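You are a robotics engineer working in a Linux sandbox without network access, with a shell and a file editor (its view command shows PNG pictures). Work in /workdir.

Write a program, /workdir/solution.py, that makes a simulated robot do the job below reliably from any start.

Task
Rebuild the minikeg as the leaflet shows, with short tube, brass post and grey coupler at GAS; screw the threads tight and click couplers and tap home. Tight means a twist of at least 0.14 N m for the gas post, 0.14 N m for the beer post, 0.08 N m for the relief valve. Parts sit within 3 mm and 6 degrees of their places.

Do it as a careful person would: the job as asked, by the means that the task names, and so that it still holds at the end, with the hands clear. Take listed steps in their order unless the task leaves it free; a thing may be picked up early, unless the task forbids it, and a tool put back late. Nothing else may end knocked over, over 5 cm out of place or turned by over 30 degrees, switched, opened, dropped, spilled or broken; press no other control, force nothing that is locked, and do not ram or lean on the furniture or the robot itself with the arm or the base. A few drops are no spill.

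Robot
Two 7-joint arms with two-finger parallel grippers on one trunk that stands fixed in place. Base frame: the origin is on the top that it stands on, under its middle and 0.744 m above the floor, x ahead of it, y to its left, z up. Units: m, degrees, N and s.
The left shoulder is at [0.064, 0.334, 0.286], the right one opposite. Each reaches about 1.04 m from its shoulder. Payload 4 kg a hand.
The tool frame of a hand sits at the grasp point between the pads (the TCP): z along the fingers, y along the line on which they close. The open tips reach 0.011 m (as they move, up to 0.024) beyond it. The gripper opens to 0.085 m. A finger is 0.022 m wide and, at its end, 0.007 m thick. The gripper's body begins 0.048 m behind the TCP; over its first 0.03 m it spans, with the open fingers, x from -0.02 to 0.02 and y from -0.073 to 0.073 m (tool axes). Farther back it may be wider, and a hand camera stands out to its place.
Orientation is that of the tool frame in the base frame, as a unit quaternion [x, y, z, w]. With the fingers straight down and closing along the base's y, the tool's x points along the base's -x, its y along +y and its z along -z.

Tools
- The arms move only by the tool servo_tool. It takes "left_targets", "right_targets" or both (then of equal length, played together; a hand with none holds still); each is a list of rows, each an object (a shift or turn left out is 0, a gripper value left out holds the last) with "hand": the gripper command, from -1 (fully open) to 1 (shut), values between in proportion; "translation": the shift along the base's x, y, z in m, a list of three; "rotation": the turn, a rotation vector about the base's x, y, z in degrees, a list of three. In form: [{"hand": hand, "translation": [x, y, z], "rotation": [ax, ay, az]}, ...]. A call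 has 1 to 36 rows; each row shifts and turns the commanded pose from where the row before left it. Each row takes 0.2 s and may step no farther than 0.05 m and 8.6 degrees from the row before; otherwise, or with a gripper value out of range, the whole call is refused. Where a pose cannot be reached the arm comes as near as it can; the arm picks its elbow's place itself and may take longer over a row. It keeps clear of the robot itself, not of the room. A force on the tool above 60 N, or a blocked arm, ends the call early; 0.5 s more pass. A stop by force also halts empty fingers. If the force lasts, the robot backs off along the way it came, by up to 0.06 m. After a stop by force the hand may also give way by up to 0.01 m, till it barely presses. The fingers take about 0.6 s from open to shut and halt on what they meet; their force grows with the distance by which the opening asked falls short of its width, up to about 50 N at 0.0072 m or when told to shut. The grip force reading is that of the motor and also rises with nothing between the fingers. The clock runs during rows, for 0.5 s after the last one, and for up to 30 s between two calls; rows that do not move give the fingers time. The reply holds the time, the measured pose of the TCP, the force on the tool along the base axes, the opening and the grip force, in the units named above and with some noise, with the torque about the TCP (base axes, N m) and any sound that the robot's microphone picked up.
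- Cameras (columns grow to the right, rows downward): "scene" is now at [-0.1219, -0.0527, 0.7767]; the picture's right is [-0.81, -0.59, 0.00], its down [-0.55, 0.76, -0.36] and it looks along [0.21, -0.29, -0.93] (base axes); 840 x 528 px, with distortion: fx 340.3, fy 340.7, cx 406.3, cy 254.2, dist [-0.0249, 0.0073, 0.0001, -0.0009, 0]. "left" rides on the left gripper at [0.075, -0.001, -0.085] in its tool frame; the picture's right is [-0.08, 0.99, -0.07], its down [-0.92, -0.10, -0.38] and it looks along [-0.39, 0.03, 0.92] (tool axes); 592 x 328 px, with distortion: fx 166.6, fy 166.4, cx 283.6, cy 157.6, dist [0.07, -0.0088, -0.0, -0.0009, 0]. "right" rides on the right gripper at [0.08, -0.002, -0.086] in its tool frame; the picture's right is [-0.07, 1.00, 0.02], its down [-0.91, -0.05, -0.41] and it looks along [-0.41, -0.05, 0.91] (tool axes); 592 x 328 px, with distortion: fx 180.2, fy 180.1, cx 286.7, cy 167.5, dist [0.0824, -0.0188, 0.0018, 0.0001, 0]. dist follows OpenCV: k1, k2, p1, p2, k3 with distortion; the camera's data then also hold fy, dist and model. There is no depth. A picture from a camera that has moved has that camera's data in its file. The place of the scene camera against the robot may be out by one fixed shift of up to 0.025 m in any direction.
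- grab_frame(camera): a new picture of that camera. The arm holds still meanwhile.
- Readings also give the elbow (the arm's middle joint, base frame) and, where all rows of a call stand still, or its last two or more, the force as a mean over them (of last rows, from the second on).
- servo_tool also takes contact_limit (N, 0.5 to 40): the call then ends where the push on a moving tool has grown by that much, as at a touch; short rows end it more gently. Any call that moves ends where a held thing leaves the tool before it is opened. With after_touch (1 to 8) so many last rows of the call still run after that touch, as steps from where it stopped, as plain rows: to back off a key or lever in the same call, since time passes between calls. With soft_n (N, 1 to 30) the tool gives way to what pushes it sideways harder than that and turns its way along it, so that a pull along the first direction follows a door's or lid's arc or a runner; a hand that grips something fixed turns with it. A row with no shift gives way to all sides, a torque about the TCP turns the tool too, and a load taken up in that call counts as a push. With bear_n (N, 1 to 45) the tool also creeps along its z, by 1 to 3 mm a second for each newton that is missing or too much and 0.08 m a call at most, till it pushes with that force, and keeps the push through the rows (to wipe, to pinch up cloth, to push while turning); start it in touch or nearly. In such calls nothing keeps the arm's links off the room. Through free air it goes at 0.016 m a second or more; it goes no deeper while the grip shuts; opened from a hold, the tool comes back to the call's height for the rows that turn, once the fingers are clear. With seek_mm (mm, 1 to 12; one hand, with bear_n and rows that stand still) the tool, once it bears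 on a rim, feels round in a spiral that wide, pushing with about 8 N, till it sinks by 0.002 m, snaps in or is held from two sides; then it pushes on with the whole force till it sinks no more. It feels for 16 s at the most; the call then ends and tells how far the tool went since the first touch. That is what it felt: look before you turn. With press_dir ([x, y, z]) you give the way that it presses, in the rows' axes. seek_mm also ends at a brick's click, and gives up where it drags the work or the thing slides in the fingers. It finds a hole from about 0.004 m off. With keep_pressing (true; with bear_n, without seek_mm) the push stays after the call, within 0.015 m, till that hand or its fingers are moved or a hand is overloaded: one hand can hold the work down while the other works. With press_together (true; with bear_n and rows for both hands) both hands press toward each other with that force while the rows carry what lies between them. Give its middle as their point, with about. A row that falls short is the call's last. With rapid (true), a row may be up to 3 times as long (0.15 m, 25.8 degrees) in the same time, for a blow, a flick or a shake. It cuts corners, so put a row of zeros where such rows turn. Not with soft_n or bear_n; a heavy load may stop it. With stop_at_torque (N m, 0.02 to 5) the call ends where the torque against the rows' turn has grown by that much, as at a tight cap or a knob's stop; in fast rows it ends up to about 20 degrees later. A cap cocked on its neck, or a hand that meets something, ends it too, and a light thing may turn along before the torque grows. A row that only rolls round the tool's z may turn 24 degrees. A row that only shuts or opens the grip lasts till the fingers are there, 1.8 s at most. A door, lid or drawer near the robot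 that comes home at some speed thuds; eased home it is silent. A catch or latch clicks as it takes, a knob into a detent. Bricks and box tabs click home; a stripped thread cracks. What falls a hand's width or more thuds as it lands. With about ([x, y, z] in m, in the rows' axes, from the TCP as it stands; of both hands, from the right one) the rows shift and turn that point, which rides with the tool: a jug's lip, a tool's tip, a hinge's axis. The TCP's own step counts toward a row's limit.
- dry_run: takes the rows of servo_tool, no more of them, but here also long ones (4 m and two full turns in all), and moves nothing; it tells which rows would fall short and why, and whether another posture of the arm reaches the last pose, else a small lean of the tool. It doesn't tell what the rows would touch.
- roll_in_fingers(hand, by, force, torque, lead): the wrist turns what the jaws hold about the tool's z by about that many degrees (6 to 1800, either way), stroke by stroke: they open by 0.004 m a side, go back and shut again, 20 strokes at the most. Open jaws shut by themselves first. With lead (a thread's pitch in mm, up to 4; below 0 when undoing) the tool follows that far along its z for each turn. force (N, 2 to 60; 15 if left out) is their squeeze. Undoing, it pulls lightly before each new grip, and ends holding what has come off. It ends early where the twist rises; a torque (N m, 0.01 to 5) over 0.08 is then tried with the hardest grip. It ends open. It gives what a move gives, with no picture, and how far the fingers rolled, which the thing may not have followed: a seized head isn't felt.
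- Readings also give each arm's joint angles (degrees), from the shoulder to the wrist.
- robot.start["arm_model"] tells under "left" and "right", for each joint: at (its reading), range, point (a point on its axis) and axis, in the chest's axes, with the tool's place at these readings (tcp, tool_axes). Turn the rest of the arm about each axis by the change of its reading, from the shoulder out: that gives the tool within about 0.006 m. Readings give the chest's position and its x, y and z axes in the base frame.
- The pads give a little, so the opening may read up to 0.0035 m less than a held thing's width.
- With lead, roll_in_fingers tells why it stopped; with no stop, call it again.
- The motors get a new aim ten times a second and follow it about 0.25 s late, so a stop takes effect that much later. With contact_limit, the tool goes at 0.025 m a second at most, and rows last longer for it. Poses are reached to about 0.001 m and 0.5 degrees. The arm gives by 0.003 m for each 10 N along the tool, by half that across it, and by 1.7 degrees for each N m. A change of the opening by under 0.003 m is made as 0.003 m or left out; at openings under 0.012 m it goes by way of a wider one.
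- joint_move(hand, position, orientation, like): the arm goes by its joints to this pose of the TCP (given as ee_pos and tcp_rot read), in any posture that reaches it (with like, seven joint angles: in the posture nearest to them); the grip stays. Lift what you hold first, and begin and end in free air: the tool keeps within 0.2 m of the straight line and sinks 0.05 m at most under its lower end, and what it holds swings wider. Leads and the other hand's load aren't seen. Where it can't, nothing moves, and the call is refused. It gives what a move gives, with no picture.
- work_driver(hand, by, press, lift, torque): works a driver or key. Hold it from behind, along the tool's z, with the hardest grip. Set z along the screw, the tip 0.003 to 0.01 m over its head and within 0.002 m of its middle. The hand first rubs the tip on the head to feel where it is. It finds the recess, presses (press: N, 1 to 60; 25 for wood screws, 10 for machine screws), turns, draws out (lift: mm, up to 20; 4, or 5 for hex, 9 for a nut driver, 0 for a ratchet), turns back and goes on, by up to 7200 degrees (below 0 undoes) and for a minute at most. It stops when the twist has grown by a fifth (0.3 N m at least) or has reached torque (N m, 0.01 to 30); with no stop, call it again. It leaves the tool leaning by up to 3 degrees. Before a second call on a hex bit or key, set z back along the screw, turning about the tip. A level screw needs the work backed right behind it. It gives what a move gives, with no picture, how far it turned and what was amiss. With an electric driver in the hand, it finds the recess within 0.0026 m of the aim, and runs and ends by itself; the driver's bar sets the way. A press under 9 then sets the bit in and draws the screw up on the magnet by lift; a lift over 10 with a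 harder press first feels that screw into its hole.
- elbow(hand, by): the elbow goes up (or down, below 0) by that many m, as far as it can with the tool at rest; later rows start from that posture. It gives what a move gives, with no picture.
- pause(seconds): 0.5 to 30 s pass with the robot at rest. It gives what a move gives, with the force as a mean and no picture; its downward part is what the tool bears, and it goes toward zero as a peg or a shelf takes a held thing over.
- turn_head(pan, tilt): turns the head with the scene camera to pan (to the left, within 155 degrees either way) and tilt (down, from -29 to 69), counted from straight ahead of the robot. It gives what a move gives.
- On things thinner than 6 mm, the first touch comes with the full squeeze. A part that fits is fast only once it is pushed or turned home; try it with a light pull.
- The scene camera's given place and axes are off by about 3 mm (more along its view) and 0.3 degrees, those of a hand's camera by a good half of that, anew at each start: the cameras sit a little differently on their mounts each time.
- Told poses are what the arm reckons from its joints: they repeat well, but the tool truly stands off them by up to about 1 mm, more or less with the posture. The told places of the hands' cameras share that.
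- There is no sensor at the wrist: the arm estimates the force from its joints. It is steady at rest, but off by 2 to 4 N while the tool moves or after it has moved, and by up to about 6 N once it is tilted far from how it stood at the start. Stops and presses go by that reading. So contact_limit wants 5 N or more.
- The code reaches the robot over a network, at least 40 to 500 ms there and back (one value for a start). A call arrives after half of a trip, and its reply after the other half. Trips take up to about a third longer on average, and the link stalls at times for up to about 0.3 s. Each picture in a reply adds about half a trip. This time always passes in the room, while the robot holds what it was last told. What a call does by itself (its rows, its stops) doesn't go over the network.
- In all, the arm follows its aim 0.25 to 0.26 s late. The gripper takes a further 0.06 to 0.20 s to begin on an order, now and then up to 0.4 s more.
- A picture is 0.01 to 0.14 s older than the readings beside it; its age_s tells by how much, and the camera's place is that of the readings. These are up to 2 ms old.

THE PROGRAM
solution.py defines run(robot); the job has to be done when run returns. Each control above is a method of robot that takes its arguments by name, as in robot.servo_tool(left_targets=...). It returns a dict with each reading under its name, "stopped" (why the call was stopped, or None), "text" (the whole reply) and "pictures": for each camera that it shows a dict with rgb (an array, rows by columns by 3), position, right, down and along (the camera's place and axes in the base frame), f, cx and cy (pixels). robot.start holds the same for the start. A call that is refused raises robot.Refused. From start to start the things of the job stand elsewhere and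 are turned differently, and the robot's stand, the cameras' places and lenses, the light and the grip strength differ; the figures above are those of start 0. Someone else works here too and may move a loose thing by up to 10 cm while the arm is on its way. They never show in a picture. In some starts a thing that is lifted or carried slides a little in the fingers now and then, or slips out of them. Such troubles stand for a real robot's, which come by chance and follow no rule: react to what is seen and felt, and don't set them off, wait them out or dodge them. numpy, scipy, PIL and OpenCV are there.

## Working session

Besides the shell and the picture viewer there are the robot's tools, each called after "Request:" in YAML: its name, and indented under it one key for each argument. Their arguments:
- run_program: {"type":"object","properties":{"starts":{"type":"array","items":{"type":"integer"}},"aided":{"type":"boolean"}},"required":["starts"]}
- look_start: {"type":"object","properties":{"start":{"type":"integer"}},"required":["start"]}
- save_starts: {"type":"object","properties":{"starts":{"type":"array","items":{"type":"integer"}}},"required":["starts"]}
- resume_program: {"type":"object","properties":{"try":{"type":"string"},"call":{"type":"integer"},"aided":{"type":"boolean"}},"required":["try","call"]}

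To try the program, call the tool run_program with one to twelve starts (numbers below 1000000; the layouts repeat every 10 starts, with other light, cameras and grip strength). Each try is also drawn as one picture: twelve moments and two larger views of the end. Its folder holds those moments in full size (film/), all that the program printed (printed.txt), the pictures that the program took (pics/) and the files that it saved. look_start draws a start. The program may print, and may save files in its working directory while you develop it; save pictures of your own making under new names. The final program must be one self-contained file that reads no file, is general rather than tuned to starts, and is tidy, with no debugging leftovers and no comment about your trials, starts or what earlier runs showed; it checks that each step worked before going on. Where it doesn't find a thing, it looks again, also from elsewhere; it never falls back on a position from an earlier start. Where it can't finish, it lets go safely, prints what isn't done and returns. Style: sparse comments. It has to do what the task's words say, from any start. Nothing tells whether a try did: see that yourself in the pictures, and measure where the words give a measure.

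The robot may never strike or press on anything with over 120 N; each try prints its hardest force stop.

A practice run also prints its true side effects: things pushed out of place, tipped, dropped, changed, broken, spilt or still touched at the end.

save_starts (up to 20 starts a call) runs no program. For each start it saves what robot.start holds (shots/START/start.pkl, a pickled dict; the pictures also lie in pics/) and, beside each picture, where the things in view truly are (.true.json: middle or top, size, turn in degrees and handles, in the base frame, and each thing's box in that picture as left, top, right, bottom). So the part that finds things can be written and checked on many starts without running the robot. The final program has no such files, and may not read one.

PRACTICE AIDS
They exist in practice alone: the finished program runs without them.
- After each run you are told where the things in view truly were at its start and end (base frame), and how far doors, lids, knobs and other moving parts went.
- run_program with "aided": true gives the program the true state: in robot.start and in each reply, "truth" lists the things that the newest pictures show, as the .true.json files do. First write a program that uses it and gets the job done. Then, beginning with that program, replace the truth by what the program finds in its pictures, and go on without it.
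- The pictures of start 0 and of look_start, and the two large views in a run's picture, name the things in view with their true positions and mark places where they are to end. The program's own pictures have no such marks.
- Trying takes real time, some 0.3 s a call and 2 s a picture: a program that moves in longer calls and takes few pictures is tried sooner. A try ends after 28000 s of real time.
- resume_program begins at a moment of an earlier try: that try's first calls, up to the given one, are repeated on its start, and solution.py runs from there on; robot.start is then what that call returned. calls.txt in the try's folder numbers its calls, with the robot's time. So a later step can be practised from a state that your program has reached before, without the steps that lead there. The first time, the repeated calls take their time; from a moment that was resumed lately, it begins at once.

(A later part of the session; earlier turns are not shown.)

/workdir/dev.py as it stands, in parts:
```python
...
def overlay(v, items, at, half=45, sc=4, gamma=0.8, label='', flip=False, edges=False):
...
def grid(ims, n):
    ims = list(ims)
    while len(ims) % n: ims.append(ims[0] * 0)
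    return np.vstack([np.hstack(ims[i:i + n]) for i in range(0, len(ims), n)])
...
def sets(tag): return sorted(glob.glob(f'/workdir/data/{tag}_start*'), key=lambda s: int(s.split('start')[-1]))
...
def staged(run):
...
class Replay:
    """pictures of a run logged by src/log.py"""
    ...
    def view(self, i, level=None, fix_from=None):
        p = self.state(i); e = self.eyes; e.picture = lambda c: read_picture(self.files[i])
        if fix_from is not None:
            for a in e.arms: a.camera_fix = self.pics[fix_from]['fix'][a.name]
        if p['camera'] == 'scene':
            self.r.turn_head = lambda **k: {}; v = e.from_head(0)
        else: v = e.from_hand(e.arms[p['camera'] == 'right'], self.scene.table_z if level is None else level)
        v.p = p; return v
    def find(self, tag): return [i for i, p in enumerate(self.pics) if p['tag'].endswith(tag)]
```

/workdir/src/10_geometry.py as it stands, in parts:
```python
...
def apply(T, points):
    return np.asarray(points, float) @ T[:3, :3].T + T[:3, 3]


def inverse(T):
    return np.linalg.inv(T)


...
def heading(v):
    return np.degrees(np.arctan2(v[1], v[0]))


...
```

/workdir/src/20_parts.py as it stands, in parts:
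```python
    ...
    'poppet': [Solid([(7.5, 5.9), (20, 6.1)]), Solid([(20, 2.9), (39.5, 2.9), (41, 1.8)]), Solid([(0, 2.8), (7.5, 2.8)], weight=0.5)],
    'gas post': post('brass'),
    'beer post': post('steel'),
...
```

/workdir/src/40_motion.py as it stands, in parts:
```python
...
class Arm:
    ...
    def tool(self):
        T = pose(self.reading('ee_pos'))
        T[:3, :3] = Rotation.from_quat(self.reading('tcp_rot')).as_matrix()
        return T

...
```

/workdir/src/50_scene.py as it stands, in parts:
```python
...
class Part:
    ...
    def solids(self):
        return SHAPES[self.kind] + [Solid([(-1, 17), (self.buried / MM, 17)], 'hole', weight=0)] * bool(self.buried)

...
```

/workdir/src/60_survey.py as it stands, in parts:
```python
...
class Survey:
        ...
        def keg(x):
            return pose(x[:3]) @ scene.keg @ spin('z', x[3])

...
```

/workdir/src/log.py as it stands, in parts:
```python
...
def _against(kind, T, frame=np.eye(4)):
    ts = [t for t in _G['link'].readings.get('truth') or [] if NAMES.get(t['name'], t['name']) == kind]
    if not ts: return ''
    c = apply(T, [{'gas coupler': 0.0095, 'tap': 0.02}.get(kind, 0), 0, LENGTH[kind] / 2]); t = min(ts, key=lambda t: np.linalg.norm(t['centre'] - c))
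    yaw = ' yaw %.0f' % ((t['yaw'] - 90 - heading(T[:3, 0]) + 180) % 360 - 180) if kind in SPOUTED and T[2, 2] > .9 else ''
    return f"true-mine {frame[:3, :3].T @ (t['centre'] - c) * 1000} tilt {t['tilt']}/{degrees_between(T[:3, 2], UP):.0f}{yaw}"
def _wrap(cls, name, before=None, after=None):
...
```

View /workdir/v/a.png

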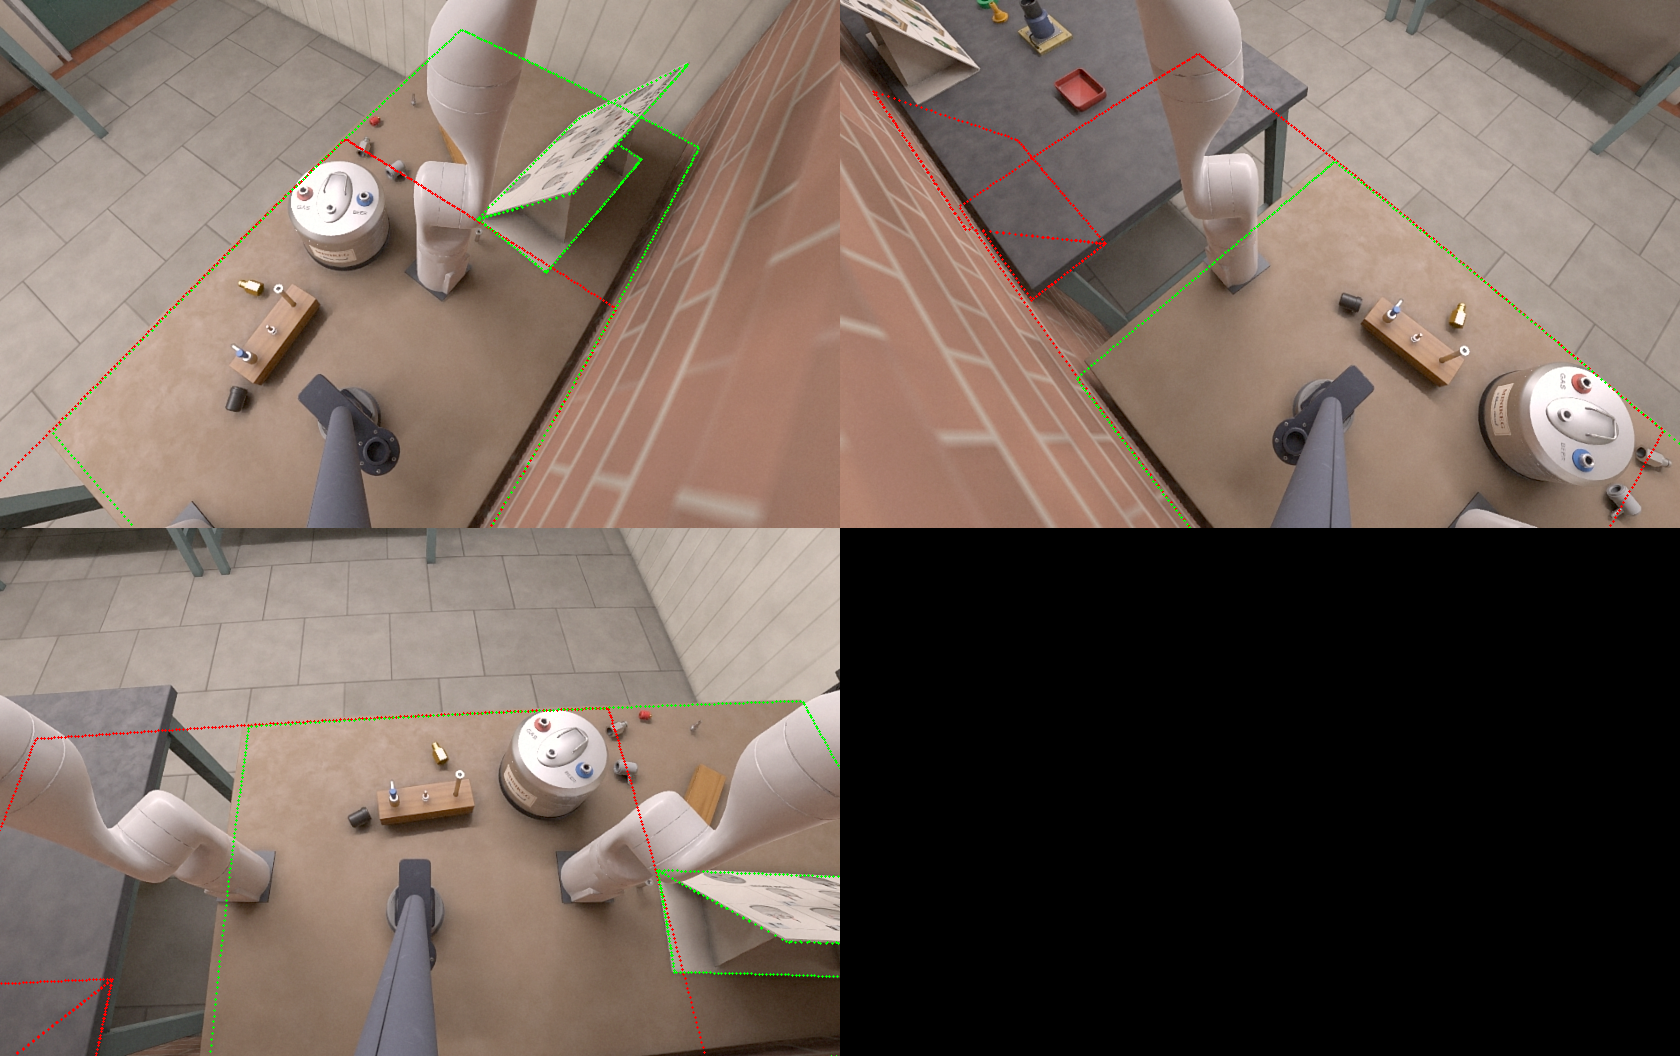

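```bash
cd /workdir && cat > t22.py <<'EOF'
from dev import *
np.set_printoptions(precision=3)
for run in sets('016'):
    r, eyes = staged(run); sc = eyes.scene; I = inverse(sc.table)
    P = apply(I, [p.middle for p in sc.loose])
    print(run[-2:], 'keg', apply(I, sc.keg[:3, 3])[:2], 'leaflet', apply(I, sc.leaflet[:3, 3])[:2], round(heading((I @ sc.leaflet)[:3, 0])), 'parts', P.min(0)[:2], P.max(0)[:2], 'table', sc.table[:2, 3], round(heading(sc.table[:3, 0])))
EOF
python3 t22.py; cat t14.py | head -30
```

```text
30 keg [0.153 0.003] leaflet [-0.083 -0.351] -3 parts [ 0.023 -0.425] [0.315 0.285] table [ 0.076 -0.3  ] -2
31 keg [0.236 0.017] leaflet [-0.108 -0.197] 6 parts [ 0.056 -0.335] [0.317 0.371] table [ 0.068 -0.251] -5
32 keg [0.216 0.008] leaflet [-0.062 -0.283] 3 parts [ 0.061 -0.431] [0.279 0.36 ] table [ 0.077 -0.311] 1
33 keg [-0.107 -0.018] leaflet [0.083 0.237] 176 parts [-0.326 -0.381] [-0.074  0.331] table [ 0.325 -0.051] 4
34 keg [0.187 0.029] leaflet [-0.048 -0.377] -7 parts [-0.054 -0.361] [0.335 0.421] table [ 0.091 -0.314] 4
35 keg [ 0.15  -0.008] leaflet [-0.109 -0.302] -2 parts [ 0.082 -0.424] [0.336 0.317] table [ 0.071 -0.185] -5
36 keg [0.1   0.036] leaflet [-0.083 -0.331] 1 parts [ 0.03  -0.329] [0.312 0.329] table [ 0.136 -0.299] -1
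37 keg [ 0.177 -0.03 ] leaflet [-0.069 -0.363] -5 parts [ 0.024 -0.394] [0.339 0.326] table [ 0.089 -0.269] 0
38 keg [0.139 0.005] leaflet [-0.017 -0.31 ] 2 parts [ 0.035 -0.319] [0.307 0.406] table [ 0.152 -0.3  ] 2
39 keg [ 0.148 -0.001] leaflet [-0.013 -0.365] 2 parts [ 0.018 -0.38 ] [0.322 0.355] table [ 0.152 -0.283] 2
from dev import *
import time
ims=[]
for run in sets('013')[int(sys.argv[1])::2]:
    V,_=load_set(run); truth=layout_truth(run); link,arms=fake(run); V=[V[1],V[3],V[4]]
    for v in V:
        link.readings.update(v.read); v.mask(MAST[:3]+arms[0].limbs()+arms[1].limbs(),0)
    K=[t for t in truth if 'minikeg' in t['name']][0]; z=K['foot_top_z'][0]; KT=pose([*K['centre'][:2],z])@spin('z',K['yaw'])
    t=[t for t in truth if t['name']=='leaflet'][0]; L=pose([*t['centre'][:2],z])@spin('z',t['yaw']-90)@pose([0.0965,0,0])
    t0=time.time(); F=[find_keg(v,KEG_BODY+KEG_PORTS+KEG_LID,np.array([.3,0,0]),(.5,.9),.015) for v in V]; t1=time.time(); print(run[-2:],end=' ')
    best=max(F,key=lambda f:f[0])[1]
    for v,(s,T) in zip(V,F): v.T=pose((KT-(T if s>.45 else best))[:3,3])@v.T
    sc=Scene(); sc.keg=KT; sc.table_z=z
    s,TS,sc.table=find_table(V,sc); t2=time.time(); print('table',sc.table[:3,3],round(heading(sc.table[:3,0]),1),round(s,2),end=' ')
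    s,_,LT=find_leaflet(V,sc); print('leaf',(LT-L)[:3,3]*1000,round(np.degrees(turn_between(L,LT))[2],1),round(s,2),np.diff([t0,t1,t2,time.time()]))
    for v in (V[0],V[2]):
        im=v.rgb[...,::-1].astype(np.uint8).copy()
        for S_,T_ in ((TS,sc.table),(LEAFLET,LT)):
            for u in v.edges_of(S_,T_,6)[1]: cv2.circle(im,(int(u[0]),int(u[1])),1,(0,255,0),-1)
        ims.append(cv2.resize(im,None,fx=.45,fy=.45,interpolation=cv2.INTER_AREA))
cv2.imwrite(f'v/a{sys.argv[1]}.png',grid(ims,4))
```

```bash
cd /workdir && cat > t22.py <<'EOF'
from dev import *
ims = []
for run in ('data/018_start40', 'data/018_start48'):
    R = Replay(run)
    for i in R.find('confirm'):
        v = R.view(i); P = [p for p in R.scene.loose if p.kind == 'gas post' and p.T[2, 2] > .9]
        if not P: continue
        t = [t for t in v.p['truth'] if t['name'] == 'gas post'][0]
        print(run[-2:], i, round(heading(P[0].T[:3, 0])), t['yaw'], t['size'], round(heading(v.tool[:3, 1])), P[0].solids[0].normals[:2])
        if len(ims) % 6 < 3 or 1: ims += [overlay(R.view(j), [(P[0].solids, P[0].T)], P[0].middle, 40, 4, flip=True) for j in (i - 2, i - 1, i)]
cv2.imwrite('v/a.png', grid(ims[:6] + ims[-6:], 6)[:, :1920])
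EOF
python3 t22.py
```

```text
40 81 30 -30.0 [0.026, 0.03, 0.048] 60 [[ 0.5   0.87 -0.  ]
 [-0.5   0.87  0.  ]]
40 87 30 -30.0 [0.026, 0.03, 0.048] 60 [[ 0.5   0.87 -0.  ]
 [-0.5   0.87  0.  ]]
40 95 30 -29.0 [0.026, 0.03, 0.048] -60 [[ 0.5   0.87 -0.  ]
 [-0.5   0.87  0.  ]]
40 100 30 -29.0 [0.026, 0.03, 0.048] -60 [[ 0.5   0.87 -0.  ]
 [-0.5   0.87  0.  ]]
40 105 31 -29.0 [0.026, 0.03, 0.048] -59 [[ 0.5   0.87 -0.  ]
 [-0.5   0.87  0.  ]]
40 110 32 -29.0 [0.026, 0.03, 0.048] -58 [[ 0.5   0.87 -0.  ]
 [-0.5   0.87  0.  ]]
40 115 32 -29.0 [0.026, 0.03, 0.048] -59 [[ 0.5   0.87 -0.  ]
 [-0.5   0.87  0.  ]]
48 196 60 60.0 [0.026, 0.03, 0.048] 90 [[ 0.5   0.87 -0.  ]
 [-0.5   0.87  0.  ]]
48 202 0 60.0 [0.026, 0.03, 0.048] -90 [[ 0.5   0.87 -0.  ]
 [-0.5   0.87  0.  ]]
48 207 58 60.0 [0.026, 0.03, 0.048] 88 [[ 0.5   0.87 -0.  ]
 [-0.5   0.87  0.  ]]
48 213 61 60.0 [0.026, 0.03, 0.048] 90 [[ 0.5   0.87 -0.  ]
 [-0.5   0.87  0.  ]]
48 219 1 60.0 [0.026, 0.03, 0.048] 91 [[ 0.5   0.87 -0.  ]
 [-0.5   0.87  0.  ]]
48 225 0 60.0 [0.026, 0.03, 0.048] 90 [[ 0.5   0.87 -0.  ]
 [-0.5   0.87  0.  ]]
```

```bash
cd /workdir && grep -h "load truth" runs/018_start4[028]/printed.txt | sed 's/ *load truth//; s/true-mine//' | paste - - | cut -c1-170; grep -n -E "^[a-z]|search" runs/018_start48/printed.txt | cut -c1-150 | head -20
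```

```text
 relief valve pic 48 open 20.4  [-1.7  0.3  0.3] tilt 90/90	 relief valve pic 49 open 20.4  [-1.9  0.8  0.4] tilt 90/90
 relief valve pic 53 open 19.5  [ 0.9 -0.3  0.8] tilt 90/90	 relief valve pic 54 open 19.5  [-1.1 -0.8  0.2] tilt 1/0
 relief valve pic 58 open 20.1  [-1.7  0.3  1.1] tilt 0/0	 relief valve pic 59 open 20.1  [-1.3  0.7  0.5] tilt 0/0
 short tube pic 62 open 15.3  [ 0.8 -0.1  1.9] tilt 1/0	 short tube pic 63 open 15.3  [ 0.1 -0.1  0.8] tilt 1/0
 long tube pic 66 open 14.7  [ 1.1  0.3 -0.5] tilt 0/0	 long tube pic 67 open 14.7  [ 0.6  0.9 -0.2] tilt 0/0
 poppet pic 70 open 6.3  [ 0.4  0.  -0.7] tilt 0/0	 poppet pic 71 open 6.3  [ 0.1  0.1 -1.3] tilt 0/0
 poppet pic 74 open 6.3  [-0.7 -0.3  0.9] tilt 1/0	 poppet pic 75 open 6.3  [-0.3 -0.3 -0.1] tilt 0/0
 gas post pic 78 open 30.0  [-0.7  0.4  1.8] tilt 90/90	 gas post pic 79 open 30.0  [-1.1 -0.1  2. ] tilt 1/0
 relief valve pic 120 open 19.9  [-0.6  0.1 -0.8] tilt 90/90	 relief valve pic 121 open 19.9  [ 0.1 -0.3 -0.1] tilt 90/90
 relief valve pic 125 open 19.6  [ 1.5 -0.4 -1. ] tilt 90/90	 relief valve pic 126 open 19.6  [0.8 0.4 0.1] tilt 0/0
 relief valve pic 130 open 19.6  [0.2 0.3 0.3] tilt 0/0	 relief valve pic 131 open 19.6  [ 0.3  0.6 -0.2] tilt 0/0
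 short tube pic 134 open 16.1  [ 0.2 -0.2 -0. ] tilt 0/0	 short tube pic 135 open 16.1  [ 0.  -0.3 -0. ] tilt 1/0
 relief valve pic 158 open 20.1  [ 1.2 -0.1 -0.8] tilt 90/90	 relief valve pic 159 open 20.1  [ 1.2  0.5 -1.8] tilt 1/0
 relief valve pic 163 open 19.6  [ 0.2 -0.  -0.4] tilt 0/0	 relief valve pic 164 open 19.6  [0.1 0.1 1.3] tilt 1/0
 short tube pic 167 open 16.0  [-0.7  0.4 -0.8] tilt 1/0	 short tube pic 168 open 16.0  [-0.2 -0.4 -0.3] tilt 1/0
 long tube pic 171 open 15.6  [ 0.7 -0.8  0.2] tilt 1/0	 long tube pic 172 open 14.8  [ 0.2 -1.   0.2] tilt 0/0
 poppet pic 175 open 6.5  [-0.1  0.2 -0.8] tilt 1/0	 poppet pic 176 open 6.5  [ 0.9  0.  -0.4] tilt 0/0
 poppet pic 179 open 6.5  [ 0.5 -0.3 -0.4] tilt 0/0	 poppet pic 180 open 6.5  [ 0.6 -0.7 -0.4] tilt 0/0
 gas post pic 183 open 29.9  [-1.2 -0.2  0.7] tilt 90/90	 gas post pic 184 open 29.9  [-1.8  0.7  0.5] tilt 1/0
 gas post pic 193 open 29.9  [-0.6 -0.5  1. ] tilt 90/90	 gas post pic 194 open 29.9  [-0.1 -0.6  1.1] tilt 0/0
1:calibrate t=19 n=11 pic=3 
4:take_stock t=228 n=108 pic=24 ['relief valve', 'short tube', 'long tube', 'poppet', 'poppet', 'gas post', 'beer post', 'gas coupler', 'beer coupler'
50:install t=850 n=335 pic=78 relief valve lid
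51:  search t=850 n=335 pic=78 ['beer coupler']
90:the hand met something on its way to the relief valve
118:install t=1863 n=725 pic=165 short tube GAS
132:install t=1904 n=757 pic=169 long tube BEER
146:install t=1946 n=791 pic=173 poppet GAS
160:install t=1980 n=821 pic=177 poppet BEER
174:install t=2017 n=853 pic=181 gas post GAS
185:  search t=2062 n=878 pic=186 ['gas post']
203:the gas post is not in the hand
205:  search t=2148 n=931 pic=197 ['gas post']
213:the gas post is not in the hand
215:  search t=2196 n=962 pic=203 ['gas post']
227:the gas post is not in the hand
229:  search t=2240 n=989 pic=208 ['gas post']
237:the gas post is not in the hand
239:  search t=2276 n=1011 pic=214 ['gas post']
247:the gas post is not in the hand
```

```bash
cd /workdir && ls && wc -l src/*.py && cat mk.sh
```

```text
__pycache__
camfix.pkl
crop.py
data
dev.py
ed.py
fits.pkl
fits0.pkl
fits1.pkl
headfix.pkl
mk.sh
o1.txt
o2.txt
pics
runs
shots
solution.py
src
start0
t1.py
t10.py
t11.py
t12.py
t13.py
t14.py
t15.py
t16.py
t17.py
t18.py
t19.py
t2.py
t20.py
t21.py
t22.py
t3.py
t4.py
t5.py
t6.py
t7.py
t8.py
t9.py
v
   152 src/10_geometry.py
    82 src/20_parts.py
   212 src/30_vision.py
   403 src/40_motion.py
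   209 src/50_scene.py
    72 src/55_match.py
   171 src/56_room.py
   209 src/60_survey.py
   193 src/70_handling.py
   142 src/80_assembly.py
    19 src/90_run.py
    67 src/base0.py
    12 src/e1.py
    26 src/e2.py
    27 src/e3.py
    39 src/e4.py
    26 src/e5.py
    51 src/kin0.py
    76 src/log.py
    31 src/rec.py
   104 src/x0.py
    23 src/x1.py
  2346 total
#!/bin/bash
cd /workdir; cat src/[1-9][0-9]_*.py "$@" > solution.py; python3 -m py_compile solution.py && wc -l solution.py
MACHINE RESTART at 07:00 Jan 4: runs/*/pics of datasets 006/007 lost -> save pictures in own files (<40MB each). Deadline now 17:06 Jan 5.
Exp 010: tubes (flange grip, drop 5mm) and poppets (stem grip) went in fine; tube middles keg z 134 / 93, poppet middle 170 (foot ~149, touch force at 148.6). Replay on resume is NOT exact (valve was lost in replay).
Exp 011: posts touch at foot 149; roll_in_fingers has ~60 s limit -> stopped None means NOT tight, call again. state runs/011_start26/'state_beer post_in.pkl' call 425.
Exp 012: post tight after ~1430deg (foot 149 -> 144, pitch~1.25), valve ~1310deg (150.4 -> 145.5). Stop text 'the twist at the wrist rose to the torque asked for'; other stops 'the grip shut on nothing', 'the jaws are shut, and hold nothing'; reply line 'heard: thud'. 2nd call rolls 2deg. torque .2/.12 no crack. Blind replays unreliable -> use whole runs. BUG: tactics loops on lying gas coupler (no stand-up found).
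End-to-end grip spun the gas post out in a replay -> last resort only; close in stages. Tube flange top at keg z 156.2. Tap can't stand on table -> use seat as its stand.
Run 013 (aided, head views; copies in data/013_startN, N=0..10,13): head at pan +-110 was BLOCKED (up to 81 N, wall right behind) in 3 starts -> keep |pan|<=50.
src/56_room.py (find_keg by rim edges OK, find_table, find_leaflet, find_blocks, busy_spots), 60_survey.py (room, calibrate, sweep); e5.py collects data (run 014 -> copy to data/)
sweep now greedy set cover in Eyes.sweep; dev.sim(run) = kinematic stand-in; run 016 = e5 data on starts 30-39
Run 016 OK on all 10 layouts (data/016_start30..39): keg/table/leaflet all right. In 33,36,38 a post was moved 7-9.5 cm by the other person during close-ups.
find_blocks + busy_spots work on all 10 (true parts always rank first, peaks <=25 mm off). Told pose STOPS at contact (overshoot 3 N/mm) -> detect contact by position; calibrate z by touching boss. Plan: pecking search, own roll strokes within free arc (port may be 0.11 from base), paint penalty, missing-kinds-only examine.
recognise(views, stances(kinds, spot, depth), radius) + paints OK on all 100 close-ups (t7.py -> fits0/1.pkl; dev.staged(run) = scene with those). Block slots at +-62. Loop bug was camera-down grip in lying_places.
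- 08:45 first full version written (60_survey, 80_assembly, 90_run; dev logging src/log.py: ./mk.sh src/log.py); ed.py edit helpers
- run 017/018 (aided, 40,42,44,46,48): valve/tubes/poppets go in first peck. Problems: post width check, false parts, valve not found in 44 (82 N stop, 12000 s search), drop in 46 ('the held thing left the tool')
```

```bash
cd /workdir && cat src/10_geometry.py src/20_parts.py
```

```text
"""Rebuilds the minikeg: relief valve, dip tubes, poppets, posts, couplers and tap."""
from collections import Counter
from contextlib import suppress
from copy import copy
from dataclasses import dataclass, replace
from functools import cached_property

import cv2
import numpy as np
from scipy.sparse.csgraph import dijkstra
from scipy.spatial.transform import Rotation

MM = 0.001
UP = np.array([0.0, 0.0, 1.0])


class Trouble(Exception):
    """A step did not work out."""


# ---------------------------------------------------------------- geometry

def unit(v):
    v = np.asarray(v, float)
    return v / np.linalg.norm(v, axis=-1, keepdims=True)


def pose(at=(0, 0, 0), turn=(0, 0, 0)):
    """4x4 transform from a position and a rotation vector in radians."""
    T = np.eye(4)
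    T[:3, :3] = cv2.Rodrigues(np.asarray(turn, float))[0]
    T[:3, 3] = at
    return T


def spin(axis, degrees):
    return pose(turn=np.radians(degrees) * np.eye(3)['xyz'.index(axis)])


def raised(T, height):
    return pose(height * UP) @ T


def apply(T, points):
    return np.asarray(points, float) @ T[:3, :3].T + T[:3, 3]


def inverse(T):
    return np.linalg.inv(T)


def turn_between(A, B):
    """Rotation vector that takes the orientation of A to that of B."""
    return Rotation.from_matrix(B[:3, :3] @ A[:3, :3].T).as_rotvec()


def degrees_between(a, b):
    return np.degrees(np.arccos(np.clip(np.dot(unit(a), unit(b)), -1, 1)))


def angle_about(axis, a, b):
    """Radians from a to b round an axis that is square to both."""
    return np.arctan2((np.cross(a, b) * axis).sum(-1), (a * b).sum(-1))


def heading(v):
    return np.degrees(np.arctan2(v[1], v[0]))


def flat_distance(a, b):
    return np.linalg.norm(np.asarray(a)[..., :2] - np.asarray(b)[..., :2], axis=-1)


class Solid:
    """Convex body turned from a profile of (height, radius) pairs in mm."""

    def __init__(self, profile, paint='steel', sides=28, place=np.eye(4), stretch=(1, 1), weight=1.0):
        height, radius = np.array(profile, float).T * MM
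        angle = (np.arange(sides) + 0.5) * 2 * np.pi / sides
        radius = radius / np.cos(np.pi / sides) ** (1 if sides < 8 else 0.5)
        ring = np.stack([np.outer(radius, np.cos(angle)) * stretch[0], np.outer(radius, np.sin(angle)) * stretch[1],
                         np.repeat(height[:, None], sides, 1)], -1)
        ring = apply(place, ring)
        after = np.roll(ring, -1, 1)
        normals = unit(np.cross(after[:-1] - ring[:-1], ring[1:] - ring[:-1])).reshape(-1, 3)
        self.normals = np.vstack([normals, -place[:3, 2], place[:3, 2]])
        anchors = np.vstack([ring[:-1].reshape(-1, 3), ring[0, 0], ring[-1, 0]])
        self.offsets = (self.normals * anchors).sum(1)
        face = np.arange(len(normals)).reshape(-1, sides)
        below = np.vstack([np.full(sides, len(normals)), face])
        above = np.vstack([face, np.full(sides, len(normals) + 1)])
        self.starts = np.vstack([ring.reshape(-1, 3), ring[:-1].reshape(-1, 3)])
        self.ends = np.vstack([after.reshape(-1, 3), ring[1:].reshape(-1, 3)])
        self.left = np.concatenate([below.ravel(), np.roll(face, 1, 1).ravel()])
        self.right = np.concatenate([above.ravel(), face.ravel()])
        self.sharp = (self.normals[self.left] * self.normals[self.right]).sum(1) < 0.75
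        self.corners = ring.reshape(-1, 3)
        self.middle = self.corners.mean(0)
        self.paint, self.weight = paint, weight

    def moved(self, T):
        other = copy(self)
        other.starts, other.ends, other.corners, other.middle = (apply(T, p) for p in (self.starts, self.ends, self.corners, self.middle))
        other.normals = self.normals @ T[:3, :3].T
        other.offsets = self.offsets + other.normals @ T[:3, 3]
        return other

    def crossing(self, eye, points):
        """Where the lines from the eye (0) through the points (1) enter the solid; inf if they miss it."""
        rate = (points - eye) @ self.normals.T
        with np.errstate(divide='ignore', invalid='ignore'):
            t = (self.offsets - self.normals @ eye) / rate
        enter = np.where(rate < 0, t, -np.inf).max(1)
        leave = np.where(rate > 0, t, np.inf).min(1)
        return np.where((enter < leave) & (leave > 0), enter, np.inf)


def box(low, high, **more):
    low, high = np.array(low, float), np.array(high, float)
    centre = pose((low + high) / 2 * [MM, MM, 0])
    place = more.pop('place', np.eye(4)) @ centre
    return Solid([(low[2], 1), (high[2], 1)], sides=4, stretch=(high - low)[:2] / 2, place=place, **more)


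def hole(height, radius, **more):
    return Solid([(height - 0.05, radius), (height + 0.05, radius)], 'hole', **more)


def outline(solids, eye, spacing):
    """Visible edges of a body: points, directions, weights, and whether each borders on the background."""
    found = []
    for index, s in enumerate(solids):
        facing = s.normals @ eye > s.offsets
        rim = facing[s.left] != facing[s.right]
        shown = np.flatnonzero(rim | (facing[s.left] & s.sharp))
        span = s.ends[shown] - s.starts[shown]
        seen = np.linalg.norm(np.cross(span, unit(s.starts[shown] - eye)), axis=1)
        count = np.ceil(seen / spacing + 1e-9).astype(int)
        edge = np.repeat(np.arange(len(shown)), count)
        along = (np.arange(len(edge)) - (np.cumsum(count) - count)[edge] + 0.5) / count[edge]
        found.append(np.column_stack([s.starts[shown][edge] + along[:, None] * span[edge], unit(span)[edge],
                                      (seen / count)[edge] * s.weight, rim[shown][edge], np.full(len(edge), index)]))
    found = np.vstack(found)
    found = found[found[:, 6] > 0.02 * spacing]
    points, owner = found[:, :3], found[:, 8]
    nearest = np.full(len(points), np.inf)
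    for index, s in enumerate(solids):
        others = owner != index
        nearest[others] = np.minimum(nearest[others], s.crossing(eye, points[others]))
    keep = nearest > 1 - 1e-5
    outer = (found[:, 7] > 0) & np.isinf(nearest)
    return points[keep], found[keep, 3:6], found[keep, 6], outer[keep]


# ---------------------------------------------------------------- the kit (sizes in mm, origin at a part's foot)

def post(paint):
    return [Solid([(0, 13), (26, 13)], paint, sides=6), Solid([(26, 12.7), (29, 12.6), (29.6, 11.2)], paint, weight=0.5),
            Solid([(29.6, 7.6), (46.7, 7.6), (48, 6.3)], paint), hole(0, 9.8), hole(48, 4.1)]


def coupler(paint):
    return [Solid([(0, 14.4), (38.6, 14.4), (42, 11.9)], paint), Solid([(3, 16.5), (10.2, 16.5)], paint), hole(0, 10.2)]


def tube(length):
    return [Solid([(length - 1.3, 8), (length, 8)]), Solid([(0, 4.3), (length - 1.3, 4.3)]), hole(length, 3.5)]


def pipe(start, end, radius, **more):
    """A steel pipe between two points (x, z)."""
    out, up = np.subtract(end, start)
    place = pose([start[0] * MM, 0, start[1] * MM]) @ spin('y', np.degrees(np.arctan2(out, up)))
    return Solid([(0, radius), (np.hypot(out, up), radius)], place=place, **more)


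SHAPES = {
    'relief valve': [Solid([(8.8, 10), (26, 10), (27, 9)], 'red'), Solid([(0, 4.3), (8.8, 4.3)], 'brass', weight=1.5),
                     Solid([(27, 2.2), (29, 2.2)], 'pin', weight=0.5)],
    'short tube': tube(44),
    'long tube': tube(127),
    'poppet': [Solid([(7.5, 5.9), (20, 6.1)]), Solid([(20, 2.9), (39.5, 2.9), (41, 1.8)]), Solid([(0, 2.8), (7.5, 2.8)], weight=0.5)],
    'gas post': post('brass'),
    'beer post': post('steel'),
    'gas coupler': coupler('grey') + [pipe((14.3, 30), (35.5, 30), 3.6, weight=1.5)],
    'beer coupler': coupler('black') + [hole(42, 5.5)],
    'tap': [Solid([(15, 9.9), (38.7, 9.9), (41, 7.5)]), Solid([(41, 4), (69.4, 7), (73, 5.5)], 'blue'),
            Solid([(0, 5), (15, 5)], weight=0.3), pipe((9.8, 30.3), (39.7, 30.3), 3.5), pipe((39.7, 30.3), (46, 21), 3.5, weight=0.5)],
}

POSTS = ('gas post', 'beer post')
LENGTH = {kind: max(s.corners[:, 2].max() for s in solids if s.paint != 'hole') for kind, solids in SHAPES.items()}

# How a part can rest: its tilt, its roll about its own axis, and the turn after which it looks the same.
RESTS = {
    'relief valve': [(90, 0, 360), (0, 0, 0), (180, 0, 0)],
    'short tube': [(0, 0, 0), (84.6, 0, 360), (180, 0, 0)],
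    'long tube': [(88.2, 0, 360), (0, 0, 0)],
    'poppet': [(0, 0, 0), (90, 0, 360)],
    'gas post': [(90, 0, 360), (0, 0, 60), (180, 0, 60)],
    'beer post': [(90, 0, 360), (0, 0, 60), (180, 0, 60)],
    'gas coupler': [(93.5, 73, 360), (93.5, -73, 360), (0, 0, 360), (180, 0, 360)],
    'beer coupler': [(93.9, 0, 360), (0, 0, 0), (180, 0, 0)],
    'tap': [(90, 82, 360), (90, -82, 360), (0, 0, 360)],
}


def resting(kind, tilt, roll):
    """Pose of a part that rests on z = 0 with its middle over the origin."""
    T = spin('y', tilt) @ spin('z', roll) @ pose([0, 0, -LENGTH[kind] / 2])
    return raised(T, -min(apply(T, s.corners)[:, 2].min() for s in SHAPES[kind] if s.paint != 'hole'))


# How deep a part may stand in a block's hole.
SINKS = {'relief valve': 8.8 * MM, 'short tube': 42 * MM, 'long tube': 125 * MM, 'poppet': 7.5 * MM, 'tap': 15 * MM}

PORTS = {'GAS': np.array([-58, 0, 0]) * MM, 'BEER': np.array([58, 0, 0]) * MM, 'lid': np.array([0, -32, 0]) * MM}


def port(name, paint):
    place = pose(PORTS[name])
    return [Solid([(141.4, 16), (142.2, 16)], paint, place=place),
            Solid([(142.2, 9.15), (152.3, 9.15), (153.4, 8)], place=place, weight=0.3), hole(152, 5.3, place=place)]


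KEG_RADIUS, KEG_TOP, BOSS_TOP = 96 * MM, 142 * MM, 153.4
KEG_PORTS = port('GAS', 'red') + port('BEER', 'blue')
KEG_BODY = [Solid([(9, 94.5), (123, 94.5), (141.2, 83)], sides=48, weight=0.3), Solid([(0, 96), (9, 96)], 'black', 48, weight=0.3)]
KEG_LID = [Solid([(141.2, 1), (142, 1)], stretch=(32, 56), weight=0.3), hole(152, 5, place=pose(PORTS['lid']))]
KEG = KEG_BODY + KEG_PORTS + KEG_LID

TABLE = np.array([0.75, 1.4])
LEAFLET = [box([-1, -210, 0], [0, 210, 305], place=spin('y', -30)), box([-193, -210, 0], [-2, 210, 1])]
BLOCKS = np.array([[190, 60, 40], [190, 60, 20], [190, 20, 60], [190, 40, 60]]) * MM
```

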